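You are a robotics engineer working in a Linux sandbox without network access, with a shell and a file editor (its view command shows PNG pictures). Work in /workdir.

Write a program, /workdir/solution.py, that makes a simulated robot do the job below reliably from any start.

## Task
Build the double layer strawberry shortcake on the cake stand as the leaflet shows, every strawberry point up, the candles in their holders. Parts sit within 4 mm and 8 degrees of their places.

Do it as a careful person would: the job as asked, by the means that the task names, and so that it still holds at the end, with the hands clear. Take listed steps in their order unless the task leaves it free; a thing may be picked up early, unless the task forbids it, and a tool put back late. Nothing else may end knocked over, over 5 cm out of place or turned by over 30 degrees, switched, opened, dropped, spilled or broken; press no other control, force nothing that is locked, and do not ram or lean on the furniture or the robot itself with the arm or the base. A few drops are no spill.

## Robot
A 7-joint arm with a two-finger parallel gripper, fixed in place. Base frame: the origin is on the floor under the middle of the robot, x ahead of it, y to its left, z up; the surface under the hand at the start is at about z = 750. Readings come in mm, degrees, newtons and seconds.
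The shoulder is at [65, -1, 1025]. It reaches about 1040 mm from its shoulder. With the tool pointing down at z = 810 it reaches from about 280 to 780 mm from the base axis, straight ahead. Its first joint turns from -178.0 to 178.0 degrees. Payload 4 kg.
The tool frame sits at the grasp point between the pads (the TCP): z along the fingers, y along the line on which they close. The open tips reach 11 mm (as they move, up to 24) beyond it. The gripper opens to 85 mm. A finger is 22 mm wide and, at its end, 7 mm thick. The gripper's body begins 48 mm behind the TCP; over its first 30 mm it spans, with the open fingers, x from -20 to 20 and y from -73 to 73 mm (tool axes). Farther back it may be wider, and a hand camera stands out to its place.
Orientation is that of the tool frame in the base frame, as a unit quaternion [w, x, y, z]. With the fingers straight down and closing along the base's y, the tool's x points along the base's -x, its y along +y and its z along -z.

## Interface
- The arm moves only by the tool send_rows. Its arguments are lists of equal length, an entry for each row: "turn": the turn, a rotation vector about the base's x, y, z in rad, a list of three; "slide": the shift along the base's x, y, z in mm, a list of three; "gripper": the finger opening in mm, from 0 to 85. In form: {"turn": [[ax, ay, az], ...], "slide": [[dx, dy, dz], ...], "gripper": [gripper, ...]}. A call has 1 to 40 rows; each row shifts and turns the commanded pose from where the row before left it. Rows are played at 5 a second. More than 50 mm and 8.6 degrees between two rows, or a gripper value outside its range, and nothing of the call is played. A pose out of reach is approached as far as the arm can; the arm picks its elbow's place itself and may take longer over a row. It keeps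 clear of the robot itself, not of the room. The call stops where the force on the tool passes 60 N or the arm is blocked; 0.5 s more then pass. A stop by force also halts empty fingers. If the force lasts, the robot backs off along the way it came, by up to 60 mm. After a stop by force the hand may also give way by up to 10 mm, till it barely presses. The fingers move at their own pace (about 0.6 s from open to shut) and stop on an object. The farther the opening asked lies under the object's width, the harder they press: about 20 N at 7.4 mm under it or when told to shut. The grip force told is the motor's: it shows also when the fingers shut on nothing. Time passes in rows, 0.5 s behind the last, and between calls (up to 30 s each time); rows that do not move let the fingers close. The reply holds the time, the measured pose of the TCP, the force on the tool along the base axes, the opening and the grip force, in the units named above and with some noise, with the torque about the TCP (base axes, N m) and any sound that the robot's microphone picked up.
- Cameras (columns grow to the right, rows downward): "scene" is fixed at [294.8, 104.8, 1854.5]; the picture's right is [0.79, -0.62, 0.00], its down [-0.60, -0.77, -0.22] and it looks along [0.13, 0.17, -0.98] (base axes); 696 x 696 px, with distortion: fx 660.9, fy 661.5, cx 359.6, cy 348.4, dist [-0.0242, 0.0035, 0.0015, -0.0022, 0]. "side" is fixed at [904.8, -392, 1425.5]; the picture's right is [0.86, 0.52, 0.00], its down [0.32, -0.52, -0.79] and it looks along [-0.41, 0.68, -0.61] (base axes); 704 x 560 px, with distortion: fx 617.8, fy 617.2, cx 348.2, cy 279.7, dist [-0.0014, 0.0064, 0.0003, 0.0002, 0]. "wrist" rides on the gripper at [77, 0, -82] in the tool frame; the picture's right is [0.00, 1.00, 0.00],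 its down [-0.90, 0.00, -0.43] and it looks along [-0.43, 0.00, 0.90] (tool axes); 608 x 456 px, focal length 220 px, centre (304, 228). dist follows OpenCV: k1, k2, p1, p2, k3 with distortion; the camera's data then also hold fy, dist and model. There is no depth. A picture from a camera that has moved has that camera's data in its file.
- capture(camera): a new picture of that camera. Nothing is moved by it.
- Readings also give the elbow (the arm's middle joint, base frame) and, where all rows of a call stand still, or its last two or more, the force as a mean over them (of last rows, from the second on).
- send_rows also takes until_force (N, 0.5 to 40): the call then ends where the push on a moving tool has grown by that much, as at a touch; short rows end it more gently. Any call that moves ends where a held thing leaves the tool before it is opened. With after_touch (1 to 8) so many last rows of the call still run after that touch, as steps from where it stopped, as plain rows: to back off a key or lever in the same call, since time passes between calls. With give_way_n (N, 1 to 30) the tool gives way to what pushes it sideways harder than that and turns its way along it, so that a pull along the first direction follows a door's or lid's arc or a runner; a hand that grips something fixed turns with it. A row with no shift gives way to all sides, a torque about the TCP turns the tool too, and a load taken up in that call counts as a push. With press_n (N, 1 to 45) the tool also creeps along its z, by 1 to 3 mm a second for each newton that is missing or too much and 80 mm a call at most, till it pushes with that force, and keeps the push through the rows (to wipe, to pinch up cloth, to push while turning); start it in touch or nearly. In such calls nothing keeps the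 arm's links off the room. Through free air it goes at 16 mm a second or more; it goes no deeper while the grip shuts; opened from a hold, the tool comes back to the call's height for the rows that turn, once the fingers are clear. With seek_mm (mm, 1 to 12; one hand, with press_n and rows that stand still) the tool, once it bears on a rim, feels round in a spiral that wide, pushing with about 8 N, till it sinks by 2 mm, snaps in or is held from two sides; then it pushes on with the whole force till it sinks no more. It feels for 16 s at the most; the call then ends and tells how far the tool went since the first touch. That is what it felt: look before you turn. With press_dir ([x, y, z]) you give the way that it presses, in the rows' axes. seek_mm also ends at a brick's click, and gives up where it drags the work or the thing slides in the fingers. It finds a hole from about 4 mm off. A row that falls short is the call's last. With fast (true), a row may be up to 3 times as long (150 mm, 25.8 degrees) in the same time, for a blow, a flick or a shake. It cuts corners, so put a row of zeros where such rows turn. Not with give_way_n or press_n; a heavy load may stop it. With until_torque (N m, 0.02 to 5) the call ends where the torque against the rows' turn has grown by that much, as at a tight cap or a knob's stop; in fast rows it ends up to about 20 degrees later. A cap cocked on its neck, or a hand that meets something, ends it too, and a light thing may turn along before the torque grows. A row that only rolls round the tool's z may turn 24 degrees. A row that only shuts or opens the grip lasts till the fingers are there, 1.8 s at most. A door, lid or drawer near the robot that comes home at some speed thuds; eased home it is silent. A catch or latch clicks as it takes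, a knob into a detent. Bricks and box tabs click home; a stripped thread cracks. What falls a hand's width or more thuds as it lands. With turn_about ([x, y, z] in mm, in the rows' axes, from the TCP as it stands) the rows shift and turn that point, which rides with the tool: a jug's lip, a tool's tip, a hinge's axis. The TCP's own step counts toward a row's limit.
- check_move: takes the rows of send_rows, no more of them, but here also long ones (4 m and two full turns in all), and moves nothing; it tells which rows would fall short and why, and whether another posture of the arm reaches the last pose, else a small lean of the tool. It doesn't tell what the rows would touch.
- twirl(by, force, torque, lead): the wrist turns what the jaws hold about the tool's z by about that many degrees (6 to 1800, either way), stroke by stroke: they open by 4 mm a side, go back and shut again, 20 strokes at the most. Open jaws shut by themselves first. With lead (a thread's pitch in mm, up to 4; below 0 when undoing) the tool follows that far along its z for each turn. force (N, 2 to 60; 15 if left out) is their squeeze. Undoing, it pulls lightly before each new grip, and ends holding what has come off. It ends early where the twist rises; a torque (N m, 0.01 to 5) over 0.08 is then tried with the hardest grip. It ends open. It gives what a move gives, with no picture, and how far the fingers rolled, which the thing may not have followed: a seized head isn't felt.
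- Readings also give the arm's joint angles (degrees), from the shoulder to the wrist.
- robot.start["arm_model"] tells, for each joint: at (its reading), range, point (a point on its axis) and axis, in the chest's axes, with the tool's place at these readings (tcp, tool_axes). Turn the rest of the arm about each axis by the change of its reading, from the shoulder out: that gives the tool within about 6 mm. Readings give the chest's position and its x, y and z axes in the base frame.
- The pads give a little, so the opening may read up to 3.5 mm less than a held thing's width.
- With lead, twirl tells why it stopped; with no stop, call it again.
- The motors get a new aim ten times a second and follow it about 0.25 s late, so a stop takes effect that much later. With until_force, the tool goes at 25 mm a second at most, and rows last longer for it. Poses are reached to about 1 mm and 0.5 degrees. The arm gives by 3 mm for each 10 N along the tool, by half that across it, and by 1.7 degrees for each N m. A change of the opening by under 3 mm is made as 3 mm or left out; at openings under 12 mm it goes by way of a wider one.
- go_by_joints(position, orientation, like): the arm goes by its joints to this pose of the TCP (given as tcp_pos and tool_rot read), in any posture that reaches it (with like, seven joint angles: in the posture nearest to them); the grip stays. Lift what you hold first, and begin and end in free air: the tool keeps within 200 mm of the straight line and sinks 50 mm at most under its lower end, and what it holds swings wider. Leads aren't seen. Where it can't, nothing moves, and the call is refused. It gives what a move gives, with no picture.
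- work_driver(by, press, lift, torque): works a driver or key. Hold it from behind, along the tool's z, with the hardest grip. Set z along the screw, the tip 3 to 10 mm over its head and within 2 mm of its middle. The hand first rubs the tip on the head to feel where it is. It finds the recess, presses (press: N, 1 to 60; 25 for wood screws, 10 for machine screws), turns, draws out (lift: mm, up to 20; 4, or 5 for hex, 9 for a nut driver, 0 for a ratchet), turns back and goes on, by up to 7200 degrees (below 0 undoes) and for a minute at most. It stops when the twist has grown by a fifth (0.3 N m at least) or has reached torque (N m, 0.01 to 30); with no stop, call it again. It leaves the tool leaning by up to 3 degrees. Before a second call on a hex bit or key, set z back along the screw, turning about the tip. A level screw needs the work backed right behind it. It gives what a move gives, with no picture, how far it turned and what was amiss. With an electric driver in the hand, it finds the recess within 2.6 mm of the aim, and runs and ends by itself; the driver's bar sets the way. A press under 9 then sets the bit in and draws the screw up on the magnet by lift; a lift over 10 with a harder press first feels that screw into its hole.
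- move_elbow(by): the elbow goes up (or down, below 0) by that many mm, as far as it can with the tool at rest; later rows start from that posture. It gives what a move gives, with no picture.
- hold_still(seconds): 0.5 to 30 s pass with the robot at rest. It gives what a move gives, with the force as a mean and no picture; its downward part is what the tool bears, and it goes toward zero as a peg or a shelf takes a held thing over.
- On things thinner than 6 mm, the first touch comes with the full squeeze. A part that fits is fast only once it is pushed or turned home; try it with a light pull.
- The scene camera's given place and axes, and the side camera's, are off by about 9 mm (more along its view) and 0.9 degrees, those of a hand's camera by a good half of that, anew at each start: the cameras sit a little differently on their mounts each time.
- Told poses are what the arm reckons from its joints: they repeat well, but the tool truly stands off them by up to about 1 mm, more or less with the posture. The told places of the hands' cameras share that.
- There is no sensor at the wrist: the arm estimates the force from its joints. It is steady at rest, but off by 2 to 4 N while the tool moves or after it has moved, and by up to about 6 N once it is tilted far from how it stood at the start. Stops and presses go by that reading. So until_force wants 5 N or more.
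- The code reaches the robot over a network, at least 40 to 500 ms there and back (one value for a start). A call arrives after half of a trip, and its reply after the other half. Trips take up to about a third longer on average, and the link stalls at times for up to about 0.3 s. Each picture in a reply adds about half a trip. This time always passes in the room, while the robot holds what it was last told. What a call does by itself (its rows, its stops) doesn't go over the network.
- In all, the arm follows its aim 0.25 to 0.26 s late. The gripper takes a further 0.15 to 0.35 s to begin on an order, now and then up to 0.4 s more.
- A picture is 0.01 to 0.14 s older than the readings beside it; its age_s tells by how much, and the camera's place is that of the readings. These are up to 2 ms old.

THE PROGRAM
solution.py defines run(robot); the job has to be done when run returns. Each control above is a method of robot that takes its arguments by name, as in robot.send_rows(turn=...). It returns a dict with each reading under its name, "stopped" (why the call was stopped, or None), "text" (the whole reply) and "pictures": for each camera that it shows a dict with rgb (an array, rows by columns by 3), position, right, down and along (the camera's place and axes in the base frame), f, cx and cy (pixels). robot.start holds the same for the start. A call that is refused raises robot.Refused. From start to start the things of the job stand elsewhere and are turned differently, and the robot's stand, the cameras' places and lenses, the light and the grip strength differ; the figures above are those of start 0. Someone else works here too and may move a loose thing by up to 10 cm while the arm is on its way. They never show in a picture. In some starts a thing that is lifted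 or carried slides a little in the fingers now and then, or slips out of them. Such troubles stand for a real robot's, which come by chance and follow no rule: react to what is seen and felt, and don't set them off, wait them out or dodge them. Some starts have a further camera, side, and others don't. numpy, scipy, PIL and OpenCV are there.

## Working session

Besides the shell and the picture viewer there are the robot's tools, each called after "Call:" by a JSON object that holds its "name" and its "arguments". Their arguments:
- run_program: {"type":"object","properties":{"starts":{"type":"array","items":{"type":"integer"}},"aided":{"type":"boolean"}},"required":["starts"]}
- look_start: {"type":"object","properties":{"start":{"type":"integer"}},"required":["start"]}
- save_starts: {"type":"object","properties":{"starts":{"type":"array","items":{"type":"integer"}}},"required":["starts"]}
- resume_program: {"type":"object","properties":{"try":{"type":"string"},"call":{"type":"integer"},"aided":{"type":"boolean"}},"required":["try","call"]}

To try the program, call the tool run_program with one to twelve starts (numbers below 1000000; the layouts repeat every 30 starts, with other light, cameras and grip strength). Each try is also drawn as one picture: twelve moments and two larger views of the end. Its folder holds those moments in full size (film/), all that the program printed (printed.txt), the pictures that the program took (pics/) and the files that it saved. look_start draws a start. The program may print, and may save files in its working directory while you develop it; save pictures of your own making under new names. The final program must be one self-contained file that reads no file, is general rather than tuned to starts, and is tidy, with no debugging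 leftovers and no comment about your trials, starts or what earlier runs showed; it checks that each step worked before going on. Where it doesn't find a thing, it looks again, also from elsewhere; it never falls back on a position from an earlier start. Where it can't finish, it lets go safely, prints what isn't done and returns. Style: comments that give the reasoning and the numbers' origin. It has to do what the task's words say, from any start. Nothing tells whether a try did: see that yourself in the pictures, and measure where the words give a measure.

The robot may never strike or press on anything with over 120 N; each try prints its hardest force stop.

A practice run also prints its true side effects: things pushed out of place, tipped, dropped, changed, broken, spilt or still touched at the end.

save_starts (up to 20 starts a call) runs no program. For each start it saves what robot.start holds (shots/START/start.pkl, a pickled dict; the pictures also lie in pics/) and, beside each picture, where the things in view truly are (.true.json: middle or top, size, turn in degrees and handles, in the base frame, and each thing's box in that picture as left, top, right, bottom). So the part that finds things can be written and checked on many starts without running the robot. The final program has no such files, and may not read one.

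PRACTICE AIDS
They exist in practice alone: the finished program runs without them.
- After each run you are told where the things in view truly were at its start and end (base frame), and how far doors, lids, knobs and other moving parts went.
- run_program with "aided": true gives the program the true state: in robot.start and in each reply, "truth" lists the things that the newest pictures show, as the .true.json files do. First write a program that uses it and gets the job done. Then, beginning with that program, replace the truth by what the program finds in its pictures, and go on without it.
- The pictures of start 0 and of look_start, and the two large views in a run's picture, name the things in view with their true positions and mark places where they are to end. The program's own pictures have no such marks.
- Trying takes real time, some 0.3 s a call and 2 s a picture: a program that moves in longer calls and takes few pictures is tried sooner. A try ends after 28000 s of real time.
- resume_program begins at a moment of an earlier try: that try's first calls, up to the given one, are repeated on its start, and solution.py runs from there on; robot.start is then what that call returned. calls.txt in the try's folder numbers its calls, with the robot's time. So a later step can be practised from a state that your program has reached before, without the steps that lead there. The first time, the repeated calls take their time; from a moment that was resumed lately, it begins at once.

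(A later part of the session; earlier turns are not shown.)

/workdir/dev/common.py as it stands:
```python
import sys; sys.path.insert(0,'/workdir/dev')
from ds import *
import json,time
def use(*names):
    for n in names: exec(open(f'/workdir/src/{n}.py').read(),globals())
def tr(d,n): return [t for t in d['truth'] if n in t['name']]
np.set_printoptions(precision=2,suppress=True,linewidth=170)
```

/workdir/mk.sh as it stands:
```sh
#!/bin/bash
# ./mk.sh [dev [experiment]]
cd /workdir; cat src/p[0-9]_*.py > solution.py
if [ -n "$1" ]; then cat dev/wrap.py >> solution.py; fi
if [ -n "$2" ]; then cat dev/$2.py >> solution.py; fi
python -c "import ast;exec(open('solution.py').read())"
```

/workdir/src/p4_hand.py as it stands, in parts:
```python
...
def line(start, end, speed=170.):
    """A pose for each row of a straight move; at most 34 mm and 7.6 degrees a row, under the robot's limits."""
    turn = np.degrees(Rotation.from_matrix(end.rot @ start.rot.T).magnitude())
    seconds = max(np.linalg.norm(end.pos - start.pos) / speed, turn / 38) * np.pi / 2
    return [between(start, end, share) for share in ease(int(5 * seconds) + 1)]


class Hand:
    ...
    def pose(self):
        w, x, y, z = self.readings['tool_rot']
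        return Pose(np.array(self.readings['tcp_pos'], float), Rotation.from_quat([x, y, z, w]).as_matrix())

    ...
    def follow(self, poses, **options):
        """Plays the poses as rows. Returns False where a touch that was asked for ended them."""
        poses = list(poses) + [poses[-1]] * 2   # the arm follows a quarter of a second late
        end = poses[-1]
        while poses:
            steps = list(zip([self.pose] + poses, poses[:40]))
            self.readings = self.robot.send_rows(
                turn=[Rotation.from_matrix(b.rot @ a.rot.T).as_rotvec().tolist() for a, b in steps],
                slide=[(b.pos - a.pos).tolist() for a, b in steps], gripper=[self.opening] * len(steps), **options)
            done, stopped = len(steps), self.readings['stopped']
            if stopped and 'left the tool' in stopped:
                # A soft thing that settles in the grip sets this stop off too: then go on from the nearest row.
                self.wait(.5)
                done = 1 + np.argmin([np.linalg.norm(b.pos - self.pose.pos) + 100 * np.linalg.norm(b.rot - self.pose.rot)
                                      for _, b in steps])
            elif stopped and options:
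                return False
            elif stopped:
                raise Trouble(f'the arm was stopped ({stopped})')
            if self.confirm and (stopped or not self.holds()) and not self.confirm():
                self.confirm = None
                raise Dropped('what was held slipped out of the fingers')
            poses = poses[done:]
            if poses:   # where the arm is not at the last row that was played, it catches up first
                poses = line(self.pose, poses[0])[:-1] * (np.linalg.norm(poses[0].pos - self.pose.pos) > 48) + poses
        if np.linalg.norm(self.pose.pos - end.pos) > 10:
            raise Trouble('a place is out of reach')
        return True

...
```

```bash
cd /workdir && head -c 29000 src/p6_job.py
```

```text
# ---------------------------------------------------------------------------------------------
# The job
# ---------------------------------------------------------------------------------------------

BERRY_GRIP = 31.     # the TCP above a berry's base: the tips end under its widest part, and just above a ring
CANDLE_GRIP = 56.    # the TCP above a candle's foot
HANG = 48.           # so steeply the top layer hangs when its weight is right under the pinched holder


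def rolled(layer, azimuth, radius, angle):
    """A layer that is tipped up toward `azimuth`, about a line `radius` behind the middle of its underside."""
    return turned(layer, spin(flat(azimuth - 90), angle), layer.pos - flat(azimuth, radius) - LAYER_THICKNESS * UP)


def nearest_goal(layer, pos, heading, period):
    """The place of a layer that looks the same after each `period`, turned as little as can be."""
    return standing(pos, yaw_of(layer) + wrap(heading - yaw_of(layer), period))


def misfit(layer, goal, places):
    """How far the worst of the berries' places is off because the layer is. It counts toward their 4 mm."""
    return max(apart(placed(layer, place), placed(goal, place)) for place in places)


def righting_lean(in_hand):
    """The lean of the tool at which a held thing is upright."""
    return np.degrees(np.arctan2(in_hand.rot[0, 2], -in_hand.rot[2, 2]))


def holding(in_hand, foot, rot):
    """The tool pose with these axes that puts a held thing's foot at `foot`."""
    return Pose(foot - rot @ in_hand.pos, rot)


class Job(Bench):

    # ----- the layers -----

    def coax(self, shape, layer, goal, places, azimuth, stroke):
        """Brings a layer that is pinched on the side of `azimuth` the last few mm. The round peak or holder
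        turns in the fingers before the far edge would slide sideways; but while that edge is slid
        to and fro, it is easily steered. Returns where the layer then lies."""
        hand = self.hand
        for strokes_left in (3, 2, 1, 0):
            view = self.look()
            layer, share = max((fit([view], squashed(shape, azimuth + 90 - yaw_of(layer), ratio), layer, (0, 1, 5), (12, 6, 3, 2))
                                for ratio in np.arange(.72, .95, .02)), key=lambda fitted: fitted[1])
            if share < .15 or misfit(layer, goal, places) < 1.3 or not strokes_left:
                return layer
            grasp = chain(inverse(layer), hand.pose)
            hand.follow([shifted(chain(between(layer, goal, s), grasp),
                                 flat(azimuth, stroke * np.sin(6 * np.pi * s)) + .7 * stroke * min(1, 8 * s, 8 * (1 - s)) * UP)
                         for s in np.linspace(0, 1, 31)[1:]])
            layer = goal

    def draw_bottom(self, goal):
        """The layer is too wide for the fingers and too soft to be held out by its edge. So one cream
        peak is pinched and raised just over the stand's rim, and the layer is drawn along by it."""
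        hand, start = self.hand, self.bottom
        turn = wrap(yaw_of(goal) - yaw_of(start))
        lead = azimuth_of(goal.pos - start.pos)
        azimuth = min((yaw_of(start) + azimuth_of(peak) for peak in PEAKS), key=lambda a: abs(wrap(a + turn / 2 - lead)))
        peak = start.pos + flat(azimuth, 80)
        grasp = Pose(peak + (TIP + 2.3) * UP, pointing(facing(azimuth, peak)))
        self.travel(shifted(grasp, 50 * UP), 40.)
        seen, share = fit([self.look()], BOTTOM, start, (0, 1, 5), (4, 2))
        if share < .25 or apart(seen.pos, start.pos) > 3:
            return
        hand.move(grasp, 60.)
        # The peak gives slowly. Steps of 3 mm end at 6 to 9 N, which holds it and leaves no mark.
        for opening in (25, 22, 19):
            hand.grip(opening, 8)
        hand.confirm = hand.holds
        in_hand = chain(inverse(grasp), start)
        end = chain(goal, inverse(in_hand))
        try:
            if apart(start.pos, goal.pos) > 12:
                raised = max(grasp.pos[2], end.pos[2]) + 8
                hand.move(Pose(at(grasp.pos, raised), grasp.rot), 20.)
                # Drawn faster than about 25 mm/s, the layer takes the loose tin along.
                hand.move(Pose(at(end.pos, raised), end.rot), 22.)
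                hand.move(shifted(end, UP), 20.)
                start, azimuth = goal, azimuth + turn
            self.bottom = self.coax(BOTTOM, start, goal, GAPS, azimuth, 6.)
        except Dropped:
            slipped = chain(hand.pose, in_hand)
            self.bottom = standing(at(slipped.pos, start.pos[2]), yaw_of(slipped))
        hand.release(40)
        hand.rise(45)

    def place_bottom(self):
        # The leaflet shows the cake square to the row in which the kit is laid out.
        levels = [self.board + height + LAYER_THICKNESS for height in (DISH_HEIGHT, TIN_HEIGHT)]
        for slack in (2.3, 2.3, 2.8, 3.3, 3.8):
            self.draw_bottom(nearest_goal(self.bottom, at(self.stand.pos, levels[0]), self.heading, 45))
            on_stand = apart(self.bottom.pos, self.stand.pos) < 20
            self.bottom = self.find_layer(BOTTOM, self.bottom, 45, levels[:1] if on_stand else levels[1:])
            if misfit(self.bottom, nearest_goal(self.bottom, self.stand.pos, self.heading, 45), GAPS) < slack:
                return
        raise Trouble('the bottom layer could not be centred on the stand')

    def pinch_holder(self, azimuth, firmer):
        """The holders are all that the top layer can be taken by. A pinch of 5.5 to 7.5 N carries its
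        4.7 N and leaves no dent; the openings that give it were measured with grippers of 18 to 33 N."""
        hand = self.hand
        own = azimuth - yaw_of(self.top)
        # Leaning by 11 degrees keeps the far layer in reach; the lower corners of the tips stay 2 mm above it.
        rot = pointing(own, 11)
        grasp = Pose(flat(own, 28.5) + 4.1 * UP - TIP * rot[:, 2], rot)
        self.travel(shifted(chain(self.top, grasp), 25 * UP), 26.)
        seen, share = fit([self.look()], TOP, self.top, (0, 1, 5), (4, 2))
        if share < .3 or apart(seen.pos, self.top.pos) > 3:
            return None
        self.top = seen
        hand.move(chain(seen, grasp), 50.)
        hand.settle(chain(seen, grasp))
        for less in (0, .3, .6, .9):
            hand.grip(np.interp(self.strength, (20, 28), (10.4, 11.8)) - firmer - less, 1)
            forces = []
            for _ in range(3):   # the sponge takes two seconds to settle, and the reading is noisy
                hand.wait(.5)
                forces.append(hand.squeeze)
            if np.mean(forces[1:]) > 5.2:
                hand.confirm = hand.holds
                return grasp
            hand.release(26)
            hand.wait(1.5)
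        raise Trouble('the top layer could not be gripped')

    def carry_top(self, goal, firmer):
        """One holder cannot hold the layer level. So it is rolled up over the edge of its tin till it
        hangs, carried that way, and rolled down again from the two farthest peaks."""
        hand = self.hand
        azimuth = facing(yaw_of(self.top) + azimuth_of(HOLDERS[0]), self.top.pos, 120)
        grasp = self.pinch_holder(azimuth, firmer)
        if grasp is None:
            return
        start = self.top
        try:
            if start.pos[2] < goal.pos[2] - 10:
                edge = TIN_RADIUS + (start.pos - self.tins[1]) @ flat(azimuth) if start.pos[2] > self.tins[1][2] + 20 else LAYER_RADIUS
                # It rises off the edge in the last third of the roll, when it nearly hangs.
                hand.follow([chain(shifted(rolled(start, azimuth, edge, HANG * s), (min(1, 4 * s) + 10 * max(0, 3 * s - 2) ** 2) * UP), grasp)
                             for s in ease(30)])
                start, azimuth = goal, azimuth + wrap(yaw_of(goal) - yaw_of(start))
                over = chain(rolled(goal, azimuth, 83., HANG), grasp)
                hand.move(Pose(at(hand.pose.pos, over.pos[2] + 35), hand.pose.rot), 60.)
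                hand.move(shifted(over, 35 * UP), 70.)
                hand.move(shifted(over, 5 * UP), 30.)
                hand.follow([chain(shifted(rolled(goal, azimuth, 83., HANG * (1 - s)), (5 - 4.5 * s) * UP), grasp) for s in ease(30)])
            self.top = self.coax(TOP[6:], start, goal, RINGS, azimuth, 3.)
        except Dropped:
            slipped = chain(hand.pose, inverse(grasp))
            z = goal.pos[2] if apart(slipped.pos, goal.pos) < 70 else self.tins[1][2] + LAYER_THICKNESS
            self.top = standing(at(slipped.pos, z), yaw_of(slipped))
        hand.release(26)
        hand.wait(1.5)
        hand.move(backed(hand.pose, 30), 60.)

    def place_top(self):
        on_cake = self.bottom.pos[2] + PEAK_HEIGHT + LAYER_THICKNESS
        levels = [on_cake, self.tins[1][2] + LAYER_THICKNESS, self.board + LAYER_THICKNESS]
        self.top = self.find_layer(TOP, self.top, 120, levels)
        for attempt, slack in enumerate((3., 3., 3.5, 3.8)):
            self.carry_top(nearest_goal(self.top, at(self.stand.pos, on_cake), self.heading, 120), .2 * attempt)
            self.top = self.find_layer(TOP, self.top, 120, levels)
            goal = nearest_goal(self.top, self.stand.pos, self.heading, 120)
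            if self.top.pos[2] == on_cake and misfit(self.top, goal, RINGS) < slack:
                self.fixed['berry'] = []   # the lower ones are out of view now
                return
        raise Trouble('the top layer could not be centred on the cake')

    # ----- taking up berries and candles -----

    def clearest(self, poses, opening, approach):
        """The first of the tool poses at which the hand is clear of everything, there and `approach` mm
        back along the fingers; else the nearest to that. None if even that is far from clear."""
        poses = [pose for pose in poses if abs(twist_of(pose)) < 150]
        rooms = []
        for pose in poses:
            rooms.append(self.headroom([pose, backed(pose, approach)], hand_points(opening), 1.5).min())
            if rooms[-1] > .5:
                return pose
        return poses[np.argmax(rooms)] if rooms and max(rooms) > -3 else None

    def shows_held(self, shape, in_hand):
        expected = chain(self.hand.pose, in_hand)
        seen, share = fit([self.look()], shape, expected, (0, 1, 2), (10, 5, 2))
        return share > .45 and np.linalg.norm(seen.pos - expected.pos) < 9

    def take_berry(self, berry, grasp):
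        """Returns the berry's pose in the tool frame. The fingers are told to shut only 0.8 mm under its
        width. That gives about 1 N, ten times its weight; told more, they now and then jerk and dent it."""
        hand = self.hand
        width = np.ptp(placed(berry, BERRY[0].cloud) @ grasp.rot[:, 1])
        hand.move(grasp, 90.)
        hand.settle(grasp)
        for less in (.8, .9, 1.2, 1.6):
            hand.grip(width - less, 5)
            if hand.squeeze > .45:
                in_hand = chain(inverse(hand.pose), berry)
                hand.confirm = lambda: self.shows_held(BERRY, in_hand)
                return in_hand
            hand.grip(width + 10)
        hand.move(backed(grasp, 60))
        raise Dropped('there was no berry between the fingers')

    def take_candle(self, candle, grasp):
        """Returns the candle's pose in the tool frame. Wax takes the full grip."""
        hand = self.hand
        hand.move(grasp, 70.)
        hand.settle(grasp)
        hand.grip(0, 5)
        if not hand.holds():
            hand.release(26)
            hand.move(backed(grasp, 60))
            raise Dropped('there was no candle between the fingers')
        hand.confirm = hand.holds
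        return chain(inverse(hand.pose), candle)

    def put_on_tin(self, shape, in_hand):
        """Sets the held thing down on the free tin: upright if it is a berry and leaning the hand can
        right it, else lying so that it can be taken the right way round. The tin's height leaves
        room for a hand that leans by 80 degrees, and a berry rights itself from 20."""
        hand, tin = self.hand, self.tins[0]
        lean = righting_lean(in_hand)
        rights = shape is BERRY and -45 < lean < 150
        rot = pointing(azimuth_of(tin), np.clip(lean, -25, 80)) if rights else pointing(azimuth_of(tin) + 90)
        load = placed(in_hand, shape[0].cloud)
        pose = Pose(tin + 150 * UP - rot @ load.mean(axis=0), rot)
        pose = shifted(pose, (1 - self.headroom([pose], np.vstack([hand_points(hand.width), load]), 0.)[0]) * UP)
        self.travel(shifted(pose, 25 * UP), load=load)
        hand.move(pose, 30.)
        hand.release(hand.width + 12)
        hand.move(backed(pose, 45), 60.)
        self.look_down(tin)

    # ----- the berries -----

    def berry_grasp(self, berry, azimuth, leans):
        """The fingers take the berry 14 mm above its base, by the azimuth nearest to the given one that has room."""
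        rots = [pointing(azimuth + turn + back, lean) for turn in sorted(range(-90, 90, 15), key=abs) for back in (0, 180) for lean in leans]
        return self.clearest([Pose(placed(berry, 14 * UP) - (BERRY_GRIP - 14) * rot[:, 2], rot) for rot in rots], 40., 25.)

    def recover_berry(self):
        """Finds a berry that fell or was moved and makes it the next to be taken, standing it up if need be."""
        for _ in range(6):
            berry = self.find_stray(BERRIES)
            if berry is None:
                return
            if tilt_of(berry) < 12:
                foot = placed(berry, 13 * UP) - 13 * UP
                if self.berry_grasp(standing(foot), azimuth_of(foot), (0,)) is not None:
                    self.loose['berry'].insert(0, foot)
                    return
            # With the camera on the side of the point, leaning the hand outward turns the point up.
            grasp = self.berry_grasp(berry, azimuth_of(berry.rot[:, 2]), (-20, 0, 25) if tilt_of(berry) > 60 else (0, 25, -20))
            if grasp is None:
                raise Trouble('a fallen berry lies where the fingers have no room')
            try:
                self.travel(backed(grasp, 50), 40.)
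                self.hand.move(backed(grasp, 30))
                in_hand = self.take_berry(berry, grasp)
                self.hand.move(backed(grasp, 25), 60.)
                self.put_on_tin(BERRY, in_hand)
            except Dropped:
                self.look_down(self.hand.pose.pos, 120.)

    def pick_berry(self, twist):
        """Takes the next standing berry. Returns its pose in the tool frame."""
        loose = self.loose['berry']
        if not loose:
            self.recover_berry()
        if not loose:
            raise Trouble('no loose berry was found')
        berry = standing(loose.pop(0))
        grasp = self.berry_grasp(berry, azimuth_of(berry.pos) + twist, (0,))
        if grasp is None:
            raise Dropped('the berry cannot be taken from above')
        self.travel(shifted(grasp, 60 * UP), 40.)
        seen, share = fit([self.look()], BERRY, berry, (0, 1))
        if share < .55 or apart(seen.pos, berry.pos) > 4:
            raise Dropped('the berry is no longer where it was')
        in_hand = self.take_berry(seen, shifted(grasp, seen.pos - berry.pos))
        self.hand.rise(25)
        return in_hand

    def place_berry(self, layer, shape, place):
        """Returns where the berry then stands, and how far that is from its place."""
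        hand = self.hand
        goal = placed(layer, place)
        # Between peaks and next to holders, the fingers have room on the line through the cake's middle.
        rot = pointing(facing(azimuth_of(goal - layer.pos) + 90, goal))
        in_hand = self.pick_berry(twist_of(Pose(goal, rot)))
        self.travel(holding(in_hand, goal + 40 * UP, rot), load=placed(in_hand, BERRY[0].cloud))
        # Berry and layer are measured in one picture, so that the arm's and the camera's errors cancel.
        view, expected = self.look(), chain(hand.pose, in_hand)
        berry, share = fit([view], BERRY, expected, (0, 1), (10, 5, 2))
        if apart(berry.pos, expected.pos) > 1.3:   # it slid, and its size in the picture has to tell how far down
            berry, share = fit([view], BERRY, berry, (0, 1, 2), (4, 2, 2))
        if share < .45 or np.linalg.norm(berry.pos - expected.pos) > 12:
            hand.confirm = None
            raise Dropped('the berry is not in the fingers')
        goal = placed(fit([view], shape, layer, (0, 1, 5), (3, 2))[0], place)
        down = shifted(hand.pose, goal - berry.pos)
        hand.move(shifted(down, 9 * UP), 50.)
        hand.settle(shifted(down, 9 * UP))
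        hand.move(shifted(down, .5 * UP), 30.)
        hand.release(37)
        hand.rise(45)
        view = self.look()
        berry, share = fit([view], BERRY, standing(goal), (0, 1))
        if share < .55:
            raise Dropped('the berry does not stand in its place')
        return berry.pos, apart(berry.pos, placed(fit([view], shape, layer, (0, 1, 5), (3, 2))[0], place))

    def fill(self, layer, shape, place, slack):
        """A berry that stands too far off is taken up and set down again; the slack grows with each try."""
        for _ in range(10):
            try:
                foot, error = self.place_berry(layer, shape, place)
            except Dropped:
                self.recover_berry()
                continue
            if error < slack:
                self.fixed['berry'].append(foot)
                return
            self.loose['berry'].insert(0, foot)
            slack = min(slack + .4, 3.)
        raise Trouble('a berry could not be placed')

    def check_berries(self, layer, shape, places):
        """Looks at all places at once. Returns the layer's pose and those that hold no standing berry."""
        view = self.look_down(layer.pos, 230., 8.)
        layer, _ = fit([view], shape, layer, (0, 1, 5), (4, 2))
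        self.fixed['berry'], empty = [], []
        for place in places:
            berry, share = fit([view], BERRY, standing(placed(layer, place)), (0, 1), (4, 2))
            if share > .55 and apart(berry.pos, placed(layer, place)) < 3:
                self.fixed['berry'].append(berry.pos)
            else:
                empty.append(place)
        return layer, empty

    def lay_berries(self, layer, shape, places, slack):
        empty = places
        for _ in range(4):
            for place in empty:
                self.fill(layer, shape, place, slack)
            layer, empty = self.check_berries(layer, shape, places)
            if not empty:
                return
            for _ in empty:
                self.recover_berry()
        raise Trouble('not all berries stayed in their places')

    def lay_lower_berries(self):
        self.lay_berries(self.bottom, BOTTOM, GAPS, 1.8)

    def lay_upper_berries(self):
        # A berry that is more than about 1 mm off rests on its ring, and leans.
        self.lay_berries(self.top, TOP, RINGS, 1.2)

    # ----- the candles -----

    def pick_lying_candle(self, candle):
        """Takes it across, as deep as there is room, with the camera on the side of the wick where the
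        last joint allows. Returns its pose in the tool frame."""
        azimuth = azimuth_of(candle.rot[:, 2])
        rots = [pointing(azimuth + back, lean) for back in (0, 180) for lean in (0, -20, 20)]
        grasp = self.clearest([Pose(placed(candle, station * UP) - (TIP - depth) * rot[:, 2], rot) for rot in rots
                               for station in (52, 58, 46, 40) for depth in (8, 5, 3)], 18., 25.)
        if grasp is None:
            raise Trouble('a fallen candle lies where the fingers have no room')
        self.travel(backed(grasp, 50), 18.)
        self.hand.move(backed(grasp, 30))
        in_hand = self.take_candle(candle, grasp)
        self.hand.move(backed(grasp, 25), 60.)
        return in_hand

    def pick_candle(self, lost):
        """Takes the next candle; one that was lost goes first. Returns its pose in the tool frame."""
        loose = self.loose['candle']
        for _ in range(4 * (lost or not loose)):
            candle = self.find_stray(CANDLES)
            if candle is None:
                break
            if min(tilt_of(candle), 180 - tilt_of(candle)) < 15:   # it is back in a socket, or in a holder
                middle = placed(candle, 34 * UP)
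                on_cake = apart(middle, self.top.pos) < LAYER_RADIUS
                loose.insert(0, at(middle, self.top.pos[2] + HOLDER_HEIGHT - SOCKET_DEPTH if on_cake else self.board + CANDLE_FOOT))
                break
            in_hand = self.pick_lying_candle(candle)
            if -25 < righting_lean(in_hand) < 115:
                return in_hand
            self.put_on_tin(CANDLE, in_hand)
        if not loose:
            raise Trouble('no loose candle was found')
        candle = standing(loose.pop(0))
        # Turned as it will be over the cake, the hand errs alike at both ends of the way.
        rots = [pointing(azimuth_of(self.top.pos) + turn) for turn in (0, 30, -30, 60, -60)]
        grasp = self.clearest([Pose(candle.pos + CANDLE_GRIP * UP, rot) for rot in rots], 22., 25.)
        if grasp is None:
            raise Trouble('a candle stands where the fingers have no room')
        self.travel(shifted(grasp, 55 * UP), 22.)
        seen, share = fit([self.look()], CANDLE_TOP, candle, (0, 1), (10, 4, 2))
        if share < .55:
            raise Dropped('the candle is no longer where it was')
        in_hand = self.take_candle(seen, shifted(grasp, seen.pos - candle.pos))
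        self.hand.rise(30, 50.)
        return in_hand

    def feel_candle(self, in_hand):
        """A picture cannot tell a candle that slid down from one that swung. Touching the tin with its
        foot gives the height, and then the picture gives the rest. Returns its pose in the tool frame."""
        hand, tin = self.hand, self.tins[0]
        rot = pointing(azimuth_of(tin), righting_lean(in_hand))
        self.travel(holding(in_hand, tin + 15 * UP, rot), load=placed(in_hand, CANDLE[0].cloud))
        if hand.move(holding(in_hand, tin - 12 * UP, rot), 8., until_force=6):
            raise Trouble('the held candle did not touch the tin')
        candle = chain(hand.pose, in_hand)
        in_hand = chain(inverse(hand.pose), Pose(at(candle.pos, tin[2]), candle.rot))
        hand.rise(20)
        view = self.look()
        candle, _ = fit([view], CANDLE_END, chain(hand.pose, in_hand), (0, 1), (14, 6, 2))
        candle, _ = fit([view], CANDLE, candle, (0, 1, 3, 4), (14, 6, 2))
        return chain(inverse(hand.pose), candle)

    def insert_candle(self, in_hand, holder):
        hand = self.hand
        for _ in range(4):
            seat = placed(self.top, holder + (HOLDER_HEIGHT - SOCKET_DEPTH) * UP)
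            rots = [pointing(azimuth_of(self.top.pos) + turn, righting_lean(in_hand)) for turn in (0, 25, -25, 50, -50)]
            home = self.clearest([holding(in_hand, seat, rot) for rot in rots], 18., 0.)
            if home is None:
                raise Trouble('there is no room for the hand at a holder')
            self.travel(shifted(home, 28 * UP), load=placed(in_hand, CANDLE[0].cloud))
            view, expected = self.look(), chain(hand.pose, in_hand)
            candle, share = fit([view], CANDLE_END, expected, (0, 1), (12, 5, 2))
            if share > .45 and apart(candle.pos, expected.pos) < 1.5:
                top, share = fit([view], TOP, self.top, (0, 1, 5), (3, 2))
                home = shifted(hand.pose, placed(top, holder + (HOLDER_HEIGHT - SOCKET_DEPTH) * UP) - candle.pos)
                hand.move(shifted(home, (SOCKET_DEPTH + 3) * UP), 50.)
                hand.settle(shifted(home, (SOCKET_DEPTH + 3) * UP))
                hand.move(home, 12., until_force=7)
                if hand.pose.pos[2] < home.pos[2] + 2:
                    hand.release(18)
                    hand.move(backed(hand.pose, 55), 80.)
                    return seat
                hand.rise(20)
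            in_hand = self.feel_candle(in_hand)
        raise Trouble('a candle would not go into its holder')

    def seated(self, view, foot):
        candle, share = fit([view], CANDLE_TOP, standing(foot), (0, 1), (4, 2))
        return share > .5 and apart(candle.pos, foot) < 2.5

    def place_candle(self, holder):
        for attempt in range(6):
            try:
                foot = self.insert_candle(self.pick_candle(lost=attempt > 0), holder)
            except Dropped:
                continue
            if self.seated(self.look(), foot):
                self.fixed['candle'].append(foot)
                return
        raise Trouble('a candle could not be placed')

    def place_candles(self):
        # The farthest holder first: then the hand and its camera have the others to themselves.
        for holder in sorted(HOLDERS, key=lambda holder: -apart(placed(self.top, holder), np.zeros(2))):
            self.place_candle(holder)

    def check_cake(self):
        """Whatever the last steps may have knocked is put right."""
        self.top, empty = self.check_berries(self.top, TOP, RINGS)
        if empty:
            for _ in empty:
                self.recover_berry()
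            for place in empty:
                self.fill(self.top, TOP, place, 1.6)
        view = self.look_down(self.top.pos + 70 * self.behind, 230., 0.)
        if not all(self.seated(view, foot) for foot in self.fixed['candle']):
            raise Trouble('a candle does not stand in its holder')

    # ----- all of it -----

    def let_go(self):
        """Sets down what is still held where it is, and takes the hand away."""
        hand = self.hand
        hand.confirm = None
        if hand.holds():
            hand.move(Pose(at(hand.pose.pos, self.board + TIP), hand.pose.rot), 15., until_force=5)
            hand.release(min(hand.width + 12, 85))
        hand.move(Pose(at(hand.pose.pos, max(hand.pose.pos[2], self.board + 280)), hand.pose.rot))


def run(robot):
    job = Job(robot)
    steps = [('finding the parts', job.survey), ('the bottom layer', job.place_bottom),
             ('the eight lower berries', job.lay_lower_berries), ('the top layer', job.place_top),
             ('the six upper berries', job.lay_upper_berries), ('the candles', job.place_candles),
             ('the last check', job.check_cake)]
    for k, (_, step) in enumerate(steps):
        try:
            step()
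        except (Trouble, robot.Refused) as trouble:
            print(f'Stopped, as {trouble}. Not done:', ', '.join(name for name, _ in steps[k:]))
            break
    else:
        print('The cake is built.')
    try:
        job.let_go()
    except (Trouble, robot.Refused) as trouble:
        print(f'The hand could not be taken away, as {trouble}.')
```

```bash
cd /workdir && cat dev/wrap.py && cat dev/ds.py && cat dev/v1.py && ls runs && ./mk.sh dev && wc -l solution.py
```

```text
# ---- development wrapper ----
import pickle, sys, traceback
np.set_printoptions(precision=1,suppress=True,linewidth=200)
def LOG(*a): open('log.txt','a').write(' '.join(str(x) for x in a)+'\n')
def caller():
    f=sys._getframe(2)
    while f and (f.f_code.co_name in ('look','look_down','follow','move','travel','rise','settle','grip','release','wait','w','<listcomp>','swing','lookouts','<lambda>','<genexpr>','wrapped') ): f=f.f_back
    return f.f_code.co_name
class Proxy:
    def __init__(s,robot): s.r=robot; s.start=robot.start; s.Refused=robot.Refused; s.n=0; s.state=robot.start; s.truth=robot.start.get('truth',[]); s.calls=0
    def capture(s,camera):
        r=s.r.capture(camera=camera); s.n+=1; s.calls+=1; pic=dict(r['pictures'][camera]); pic['rgb']=None; tag=caller(); s.truth=r.get('truth',[])
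        pickle.dump(dict(pic=pic,truth=s.truth,mount=JOB.mount,board=JOB.board,state={k:v for k,v in s.state.items() if k not in('pictures','truth','arm_model')},png=cv2.imencode('.png',r['pictures'][camera]['rgb'])[1]),open(f'{s.n:03d}_{tag}.pkl','wb'))
        LOG(f"#{s.n} c{s.calls} t{s.state['time']:.0f} {tag}",s.state['tcp_pos'],f"w{s.state['width']}/{s.state['grip_force']}",'F',s.state['force'])
        return r
    def __getattr__(s,n):
        def call(**k):
            s.calls+=1; r=getattr(s.r,n)(**k)
            if 'tcp_pos' in r: s.state=r
            if r.get('stopped'): LOG('  STOP',caller(),r['stopped'][:60],r['tcp_pos'],r['width'],r['grip_force'])
            elif n=='hold_still' or n=='send_rows' and not np.any(k['slide']): LOG('  grip',caller(),round(k.get('gripper',[-1])[0],1),f"-> {r['width']}/{r['grip_force']}",'Fz',r['force'][2])
            return r
        return call
_fit=fit; DEPTH=[0]
def fit(views,shape,pose,free,*a,**k):
    p,s=_fit(views,shape,pose,free,*a,**k); who=sys._getframe(1).f_code.co_name
    name={id(v):n for n,v in globals().items() if n in('STAND','BOTTOM','TOP','BERRY','CANDLE','CANDLE_END','CANDLE_TOP')}.get(id(shape),'TOP' if len(shape)>9 else 'BOTTOM')
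    if who not in ('calibrate','fit_layer') and not who.startswith('<'):
        key={'STAND':'stand','BOTTOM':'bottom','TOP':'top','BERRY':'straw'}.get(name,'?'); c=p.pos+p.rot[:,2]*{'STAND':15,'BOTTOM':-3.5,'TOP':-12,'BERRY':15}.get(name,0)
        T=[t for t in PROXY.truth if key in t['name']]; o=''
        if T:
            t=min(T,key=lambda t:np.linalg.norm(c-t['centre'])); o=f"| vs truth {c-t['centre']} tilt {t['tilt']}"+(f" yaw {t['yaw']}" if key in('top','bottom') else '')
        LOG(f'    fit {who} {name}',p.pos,'moved',p.pos-pose.pos,f'yaw {yaw_of(p):.1f} tilt {tilt_of(p):.1f} share {s:.2f}',o)
    return p,s
_init=Job.__init__
def init(self,robot):
    global JOB; JOB=self; _init(self,robot)
Job.__init__=init
def traced(name):
    f=getattr(Job,name)
    def wrapped(self,*a,**k):
        if name in SAVE: pickle.dump({k:(tuple(v) if isinstance(v,Pose) else v) for k,v in vars(self).items() if k not in('robot','hand')}|{'opening':self.hand.opening},open(f'state_{PROXY.calls:03d}_{name}.pk','wb'))
        LOG('>',name,f"c{PROXY.calls} t{PROXY.state['time']:.0f}")
        try: r=f(self,*a,**k)
        except Trouble as e: LOG('  RAISE',name,repr(e)); raise
        if name in('coax','inspect','feel_candle') and r is not None: LOG('  =',name,r.pos,f'yaw {yaw_of(r):.1f} axis',r.rot[:,2]*100,[(t['centre'],t['yaw'],t['tilt']) for t in PROXY.truth if np.linalg.norm(t['centre']-r.pos)<25])
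        if name=='place_berry': LOG('  = error',round(r[1],2))
        if name=='survey': LOG('  mount',self.mount,'board',round(self.board,1),'strength',self.strength,len(self.loose['berry']),np.array(self.loose['candle']).tolist())
        return r
    setattr(Job,name,wrapped)
SAVE=('place_bottom','place_top','place_candle','fill')
for n in SAVE+('survey','place_berry','recover_berry','coax','inspect','put_on_tin','feel_candle','pick_lying_candle','insert_candle','check_berries','pinch_holder','check_cake'):
    if hasattr(Job,n): traced(n)
def restore(job,path):
    d=pickle.load(open(path,'rb')); job.hand.opening=d.pop('opening')
    for k,v in d.items(): setattr(job,k,Pose(*v) if isinstance(v,tuple) else v)
_run=run
def run(robot):
    global PROXY; PROXY=Proxy(robot)
    try: (globals().get('experiment') or _run)(PROXY)
    except Exception: LOG(traceback.format_exc()); raise
import pickle,glob,cv2,numpy as np
from PIL import Image, ImageDraw
RUNS=['runs/018_start1']+[f'runs/019_start{k}' for k in (2,3,4,5,6,7,11,13)]
def load(f):
    d=pickle.load(open(f,'rb')); d['pic']['rgb']=cv2.imdecode(d['png'],cv2.IMREAD_UNCHANGED); d['f']=f; return d
def files(run,tag): return sorted(glob.glob(f'{run}/[0-9][0-9][0-9]_{tag}.pkl'))
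def sheet(ims,out,cols,sc=1.,labels=None):
    ims=[Image.fromarray(np.ascontiguousarray(i)).convert('RGB') for i in ims]
    ims=[i.resize((int(i.width*sc),int(i.height*sc)),Image.LANCZOS) for i in ims]
    if labels:
        for i,l in zip(ims,labels): ImageDraw.Draw(i).text((3,3),l,fill=(255,255,0))
    w=max(i.width for i in ims);h=max(i.height for i in ims)
    S=Image.new('RGB',(w*cols,h*((len(ims)+cols-1)//cols)))
    for k,i in enumerate(ims): S.paste(i,((k%cols)*w,(k//cols)*h))
    S.save(out)
if __name__=='__main__':
    import sys
    out,cols,sc,crop=sys.argv[1:5]; fs=sys.argv[5:]
    ims=[load(f)['pic']['rgb'] for f in fs]
    if crop!='-':
        x0,y0,x1,y1=map(int,crop.split(',')); ims=[i[y0:y1,x0:x1] for i in ims]
    sheet(ims,out,int(cols),float(sc),[f[5:-4] for f in fs])
from common import *; import common
use('p1_geometry','p2_kit','p3_vision','p4_hand'); from common import *
M=pickle.load(open('/workdir/dev/mount2.pkl','rb'))
OFF={'runs/018_start1':(-.8,.3),'runs/019_start2':(.3,-.2),'runs/019_start3':(-.25,-.2),'runs/019_start4':(.8,.45),'runs/019_start5':(.15,-.7),'runs/019_start6':(-.87,.33),'runs/019_start7':(-.37,-.74),'runs/019_start11':(.7,.4),'runs/019_start13':(-.1,-.23)}
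def vw(run,f): d=load(f); return View(d['pic'],M[run][:6]),d
def tool(d):
    w,x,y,z=d['state']['tool_rot']; return Pose(np.array(d['state']['tcp_pos'],float),Rotation.from_quat([x,y,z,w]).as_matrix())
def draw(v,shape,pose,sc=3,box=None):
    im=cv2.resize(np.clip(v.rgb,0,255).astype(np.uint8),None,fx=sc,fy=sc,interpolation=cv2.INTER_CUBIC)
    e=find_edges(v,shape,pose,2); P=v.project(placed(pose,e.points))
    for p,q,w in zip(P,e.pixels,e.weights):
        cv2.circle(im,tuple(((p+.5)*sc).astype(int).tolist()),1,(0,0,255),-1)
        if w>.5: cv2.circle(im,tuple(((q+.5)*sc).astype(int).tolist()),1,(0,255,0),-1)
    if box is None: lo=np.maximum(P.min(0)-12,0); hi=P.max(0)+12; box=np.r_[lo,hi]
    x0,y0,x1,y1=(np.array(box)*sc).astype(int); return im[y0:y1,x0:x1]
def refine(build,par,cases,free,its=4,reaches=(4,2,2)):
    from scipy.spatial import cKDTree
    par=np.array(par,float)
    for it in range(its):
        S=build(par); A=[];b=[];out=[]; C=np.concatenate([c for c,_ in S]); tree=cKDTree(C); Ds=[np.concatenate([c for c,_ in build(par+np.eye(len(par))[i]*.1)])-C for i in range(len(par))]
        for views,pose in cases:
            pose,share=fit(views,S,pose,free,reaches); out.append((pose,share)); J=[];K=[];G=[]
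            for v in views:
                e=find_edges(v,S,pose,2); g=edge_gaps(e,pose); w=e.weights/np.sqrt(1+(g/.5)**2); dd,idx=tree.query(e.points)
                J.append(w[:,None]*np.array([(edge_gaps(e._replace(points=e.points+D[idx]),pose)-g)/.1 for D in Ds]).T); K.append(w[:,None]*np.array([(edge_gaps(e,varied(pose,np.eye(6)[i]*.1))-g)/.1 for i in free]).T); G.append(w*g)
            J,K,G=map(np.concatenate,(J,K,G)); Pm=np.linalg.pinv(K); A.append(J-K@(Pm@J)); b.append(-(G-K@(Pm@G)))
        A=np.concatenate(A); b=np.concatenate(b); par=par+1.3*np.linalg.solve(A.T@A+3*np.eye(len(par)),A.T@b); print(par,'share',np.mean([o[1] for o in out]).round(3))
    return par,out
002_start0
003_start0
004_start0
005_start0
006_start0
007_start0
008_start0
009_start0
010_start0
011_start0
012_start0
013_start0
014_start0
015_start0
016_start0
017_start0
018_start1
019_start11
019_start13
019_start2
019_start3
019_start4
019_start5
019_start6
019_start7
020_start11
020_start13
020_start5
021_start11
021_start13
022_start13
023_start13
024_start11
024_start13
024_start7
025_start13
025_start5
026_start13
027_start11
027_start13
028_start11
029_start11
030_start11
031_start11
032_start11
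032_start4
032_start7
033_start11
033_start7
034_start11
035_start2
036_start13
036_start2
036_start5
036_start6
037_start3
038_start11
038_start3
038_start5
039_start3
040_start13
040_start3
040_start5
1393 solution.py
```

Call:
{"name": "run_program", "arguments": {"starts": [3], "aided": true}}

```text
start 3: the program crashed; ended at 84 s after 30 calls; force stops 0; side effects: cake lower is still touched; picture: runs/041_start3/film.png
truly, at the start (base frame, mm): cake stand middle [547.0, 365.0, 777.0], turned -45.0 degrees; bottom sponge layer middle [363.0, 584.0, 825.0], turned -35.0 degrees; top sponge layer middle [767.0, 181.0, 816.0], turned -35.0 degrees; hulled strawberry middle [298.0, 349.0, 777.0], turned -45.0 degrees; hulled strawberry middle [319.0, 421.0, 777.0], turned 2.0 degrees; hulled strawberry middle [244.0, 397.0, 777.0], turned 49.0 degrees; hulled strawberry middle [268.0, 471.0, 777.0], turned 96.0 degrees; hulled strawberry middle [196.0, 451.0, 777.0], turned 143.0 degrees; hulled strawberry middle [212.0, 518.0, 777.0], turned -170.0 degrees; hulled strawberry middle [148.0, 504.0, 777.0], turned -123.0 degrees; hulled strawberry middle [530.0, 114.0, 777.0], turned -76.0 degrees; hulled strawberry middle [600.0, 133.0, 777.0], turned -29.0 degrees; hulled strawberry middle [585.0, 67.0, 777.0], turned 18.0 degrees; hulled strawberry middle [650.0, 81.0, 777.0], turned 65.0 degrees; hulled strawberry middle [633.0, 14.0, 777.0], turned 112.0 degrees; hulled strawberry middle [705.0, 34.0, 777.0], turned 159.0 degrees
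truly, at the end (base frame, mm): cake stand middle [547.0, 365.0, 777.0], turned -45.0 degrees; bottom sponge layer middle [425.0, 511.0, 829.0], turned -38.0 degrees; top sponge layer middle [767.0, 181.0, 816.0], turned -35.0 degrees; hulled strawberry middle [298.0, 349.0, 777.0], turned -45.0 degrees; hulled strawberry middle [319.0, 421.0, 777.0], turned 2.0 degrees; hulled strawberry middle [244.0, 397.0, 777.0], turned 49.0 degrees; hulled strawberry middle [268.0, 471.0, 777.0], turned 96.0 degrees; hulled strawberry middle [197.0, 451.0, 777.0], turned 143.0 degrees; hulled strawberry middle [213.0, 518.0, 777.0], turned -170.0 degrees; hulled strawberry middle [148.0, 504.0, 777.0], turned -123.0 degrees; hulled strawberry middle [530.0, 114.0, 777.0], turned -76.0 degrees; hulled strawberry middle [600.0, 133.0, 777.0], turned -29.0 degrees; hulled strawberry middle [585.0, 67.0, 777.0], turned 18.0 degrees; hulled strawberry middle [650.0, 81.0, 777.0], turned 65.0 degrees; hulled strawberry middle [633.0, 14.0, 777.0], turned 112.0 degrees; hulled strawberry middle [705.0, 34.0, 777.0], turned 159.0 degrees
Traceback (most recent call last):
  File "solution.py", line 1392, in run
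    try: (globals().get('experiment') or _run)(PROXY)
         ~~~~~~~~~~~~~~~~~~~~~~~~~~~~~~~~~~~~~^^^^^^^
  File "solution.py", line 1321, in run
    step()
    ~~~~^^
  File "solution.py", line 1376, in wrapped
    try: r=f(self,*a,**k)
           ~^^^^^^^^^^^^^
  File "solution.py", line 910, in place_bottom
    self.draw_bottom(nearest_goal(self.bottom, at(self.stand.pos, levels[0]), self.heading, 45))
    ~~~~~~~~~~~~~~~~^^^^^^^^^^^^^^^^^^^^^^^^^^^^^^^^^^^^^^^^^^^^^^^^^^^^^^^^^^^^^^^^^^^^^^^^^^^^
  File "solution.py", line 896, in draw_bottom
    hand.move(Pose(at(end.pos, raised), end.rot), 22.)
    ~~~~~~~~~^^^^^^^^^^^^^^^^^^^^^^^^^^^^^^^^^^^^^^^^^
  File "solution.py", line 534, in move
    return self.follow(line(self.pose, pose, speed), **options)
           ~~~~~~~~~~~^^^^^^^^^^^^^^^^^^^^^^^^^^^^^^^^^^^^^^^^^
  File "solution.py", line 528, in follow
    poses = line(self.pose, poses[0])[:-1] * (np.linalg.norm(poses[0].pos - self.pose.pos) > 48) + poses
            ~~~~~~~~~~~~~~~~~~~~~~~~~~~~~~~^~~~~~~~~~~~~~~~~~~~~~~~~~~~~~~~~~~~~~~~~~~~~~~~~~~~~
TypeError: can't multiply sequence by non-int of type 'numpy.bool'
```

```bash
cd /workdir && python - <<'E'
import re
p='src/p4_hand.py'; s=open(p).read()
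s=s.replace("""            if poses:   # where the arm is not at the last row that was played, it catches up first
                poses = line(self.pose, poses[0])[:-1] * (np.linalg.norm(poses[0].pos - self.pose.pos) > 48) + poses
""","""            if poses and (stopped or np.linalg.norm(poses[0].pos - self.pose.pos) > 48):
                poses[:1] = line(self.pose, poses[0])   # the arm first catches up with its rows
""")
open(p,'w').write(s)
E
./mk.sh dev; cat runs/041_start3/log.txt | cut -c1-200
```

```text
> survey c0 t0
  grip overview -1 -> 85.1/0.1 Fz -0.5
#1 c3 t8 overview [435.1, 292.5, 1090.5] w85.1/0.1 F [0.2, 0.6, -0.5]
#2 c5 t13 calibrate_camera [201.8, 369.1, 909.0] w85.1/0.0 F [0.2, 0.5, 0.1]
#3 c7 t18 calibrate_camera [253.2, 443.0, 920.2] w85.1/0.2 F [-2.0, -1.4, -0.4]
#4 c9 t26 calibrate_camera [297.5, 402.1, 910.5] w85.1/0.0 F [-1.2, -0.2, -1.6]
#5 c11 t32 calibrate_camera [626.8, 69.9, 919.5] w85.1/0.0 F [-1.9, -0.2, 0.5]
#6 c13 t37 calibrate_camera [605.8, 57.1, 920.0] w85.1/0.1 F [-0.4, -0.5, -0.7]
#7 c15 t42 calibrate_camera [607.8, 125.8, 910.7] w85.1/0.1 F [-0.3, -2.7, 0.9]
#8 c17 t48 find_layer [723.5, 170.1, 930.6] w85.1/0.0 F [-1.4, -0.8, 0.4]
    fit find_layer TOP [766.1 181.  828. ] moved [ 0. -0.  0.] yaw -34.9 tilt 0.0 share 0.83 | vs truth [-0.9  0.   0. ] tilt 0 yaw -35.0
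#9 c19 t52 find_stand [500.9, 334.6, 937.1] w85.1/0.0 F [1.4, -1.5, 0.2]
    fit find_stand STAND [546.8 364.8 762. ] moved [-1.1 -3.1  0. ] yaw 0.0 tilt 0.0 share 0.94 | vs truth [-0.2 -0.2  0. ] tilt 0
#10 c21 t56 find_layer [333.5, 537.7, 938.2] w85.1/0.1 F [1.4, -1.1, -0.1]
    fit find_layer BOTTOM [363.4 584.2 828. ] moved [0. 0. 0.] yaw 10.1 tilt 0.0 share 0.65 | vs truth [ 0.4  0.2 -0.5] tilt 0 yaw -35.0
    fit find_candles CANDLE_TOP [451.5 199.1 771. ] moved [0.4 1.4 0. ] yaw 0.0 tilt 0.0 share 0.92 
    fit find_candles CANDLE_TOP [416.6 234.4 771. ] moved [0.3 0.4 0. ] yaw 0.0 tilt 0.0 share 0.92 
    fit find_candles CANDLE_TOP [381.7 269.3 771. ] moved [0.9 0.4 0. ] yaw 0.0 tilt 0.0 share 0.90 
  grip survey 0.0 -> 0.0/21.1 Fz -0.2
  mount [-3.  -0.1 -1.8 -0.3  0.3 -0.2] board 762.0 strength 21.1 14 [[451.53147769194385, 199.0717261981452, 771.0131290616441], [416.6011798714886, 234.37677282907842, 771.0131290616441], [381.73157
> place_bottom c22 t59
#11 c24 t63 draw_bottom [406.3, 516.6, 904.7] w40.0/0.0 F [-0.7, -0.3, -0.2]
    fit draw_bottom BOTTOM [363.4 584.2 828. ] moved [-0.  0.  0.] yaw 9.9 tilt 0.0 share 0.38 | vs truth [ 0.4  0.2 -0.5] tilt 0 yaw -35.0
  grip draw_bottom 25.0 -> 25.5/2.2 Fz 1.8
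  grip draw_bottom 22.0 -> 22.8/3.3 Fz 2.3
  grip draw_bottom 19.0 -> 20.7/7.9 Fz 3.9
Traceback (most recent call last):
  File "solution.py", line 1392, in run
    try: (globals().get('experiment') or _run)(PROXY)
         ~~~~~~~~~~~~~~~~~~~~~~~~~~~~~~~~~~~~~^^^^^^^
  File "solution.py", line 1321, in run
    step()
    ~~~~^^
  File "solution.py", line 1376, in wrapped
    try: r=f(self,*a,**k)
           ~^^^^^^^^^^^^^
  File "solution.py", line 910, in place_bottom
    self.draw_bottom(nearest_goal(self.bottom, at(self.stand.pos, levels[0]), self.heading, 45))
    ~~~~~~~~~~~~~~~~^^^^^^^^^^^^^^^^^^^^^^^^^^^^^^^^^^^^^^^^^^^^^^^^^^^^^^^^^^^^^^^^^^^^^^^^^^^^
  File "solution.py", line 896, in draw_bottom
    hand.move(Pose(at(end.pos, raised), end.rot), 22.)
    ~~~~~~~~~^^^^^^^^^^^^^^^^^^^^^^^^^^^^^^^^^^^^^^^^^
  File "solution.py", line 534, in move
    return self.follow(line(self.pose, pose, speed), **options)
           ~~~~~~~~~~~^^^^^^^^^^^^^^^^^^^^^^^^^^^^^^^^^^^^^^^^^
  File "solution.py", line 528, in follow
    poses = line(self.pose, poses[0])[:-1] * (np.linalg.norm(poses[0].pos - self.pose.pos) > 48) + poses
            ~~~~~~~~~~~~~~~~~~~~~~~~~~~~~~~^~~~~~~~~~~~~~~~~~~~~~~~~~~~~~~~~~~~~~~~~~~~~~~~~~~~~
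TypeError: can't multiply sequence by non-int of type 'numpy.bool'
```

Call:
{"name": "run_program", "arguments": {"starts": [3], "aided": true}}

```text
start 3: the program ran to its end; ended at 319 s after 117 calls; force stops 0; side effects: none; picture: runs/042_start3/film.png
truly, at the start (base frame, mm): cake stand middle [547.0, 365.0, 777.0], turned -45.0 degrees; bottom sponge layer middle [363.0, 584.0, 825.0], turned -35.0 degrees; top sponge layer middle [767.0, 181.0, 816.0], turned -35.0 degrees; hulled strawberry middle [298.0, 349.0, 777.0], turned -45.0 degrees; hulled strawberry middle [319.0, 421.0, 777.0], turned 2.0 degrees; hulled strawberry middle [244.0, 397.0, 777.0], turned 49.0 degrees; hulled strawberry middle [268.0, 471.0, 777.0], turned 96.0 degrees; hulled strawberry middle [196.0, 451.0, 777.0], turned 143.0 degrees; hulled strawberry middle [212.0, 518.0, 777.0], turned -170.0 degrees; hulled strawberry middle [148.0, 504.0, 777.0], turned -123.0 degrees; hulled strawberry middle [530.0, 114.0, 777.0], turned -76.0 degrees; hulled strawberry middle [600.0, 133.0, 777.0], turned -29.0 degrees; hulled strawberry middle [585.0, 67.0, 777.0], turned 18.0 degrees; hulled strawberry middle [650.0, 81.0, 777.0], turned 65.0 degrees; hulled strawberry middle [633.0, 14.0, 777.0], turned 112.0 degrees; hulled strawberry middle [705.0, 34.0, 777.0], turned 159.0 degrees
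truly, at the end (base frame, mm): cake stand middle [547.0, 365.0, 777.0], turned -45.0 degrees; bottom sponge layer middle [547.0, 366.0, 821.0], turned -52.0 degrees; top sponge layer middle [767.0, 181.0, 816.0], turned -35.0 degrees; hulled strawberry middle [298.0, 349.0, 777.0], turned -45.0 degrees; hulled strawberry middle [319.0, 421.0, 777.0], turned 2.0 degrees; hulled strawberry middle [244.0, 397.0, 777.0], turned 49.0 degrees; hulled strawberry middle [268.0, 471.0, 777.0], turned 96.0 degrees; hulled strawberry middle [197.0, 451.0, 777.0], turned 143.0 degrees; hulled strawberry middle [213.0, 518.0, 777.0], turned -170.0 degrees; hulled strawberry middle [148.0, 504.0, 777.0], turned -123.0 degrees; hulled strawberry middle [530.0, 114.0, 777.0], turned -76.0 degrees; hulled strawberry middle [600.0, 133.0, 777.0], turned -29.0 degrees; hulled strawberry middle [585.0, 67.0, 777.0], turned 18.0 degrees; hulled strawberry middle [650.0, 81.0, 777.0], turned 65.0 degrees; hulled strawberry middle [633.0, 14.0, 777.0], turned 112.0 degrees; hulled strawberry middle [705.0, 34.0, 777.0], turned 159.0 degrees
Stopped, as the bottom layer could not be centred on the stand. Not done: the bottom layer, the eight lower berries, the top layer, the six upper berries, the candles, the last check
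```

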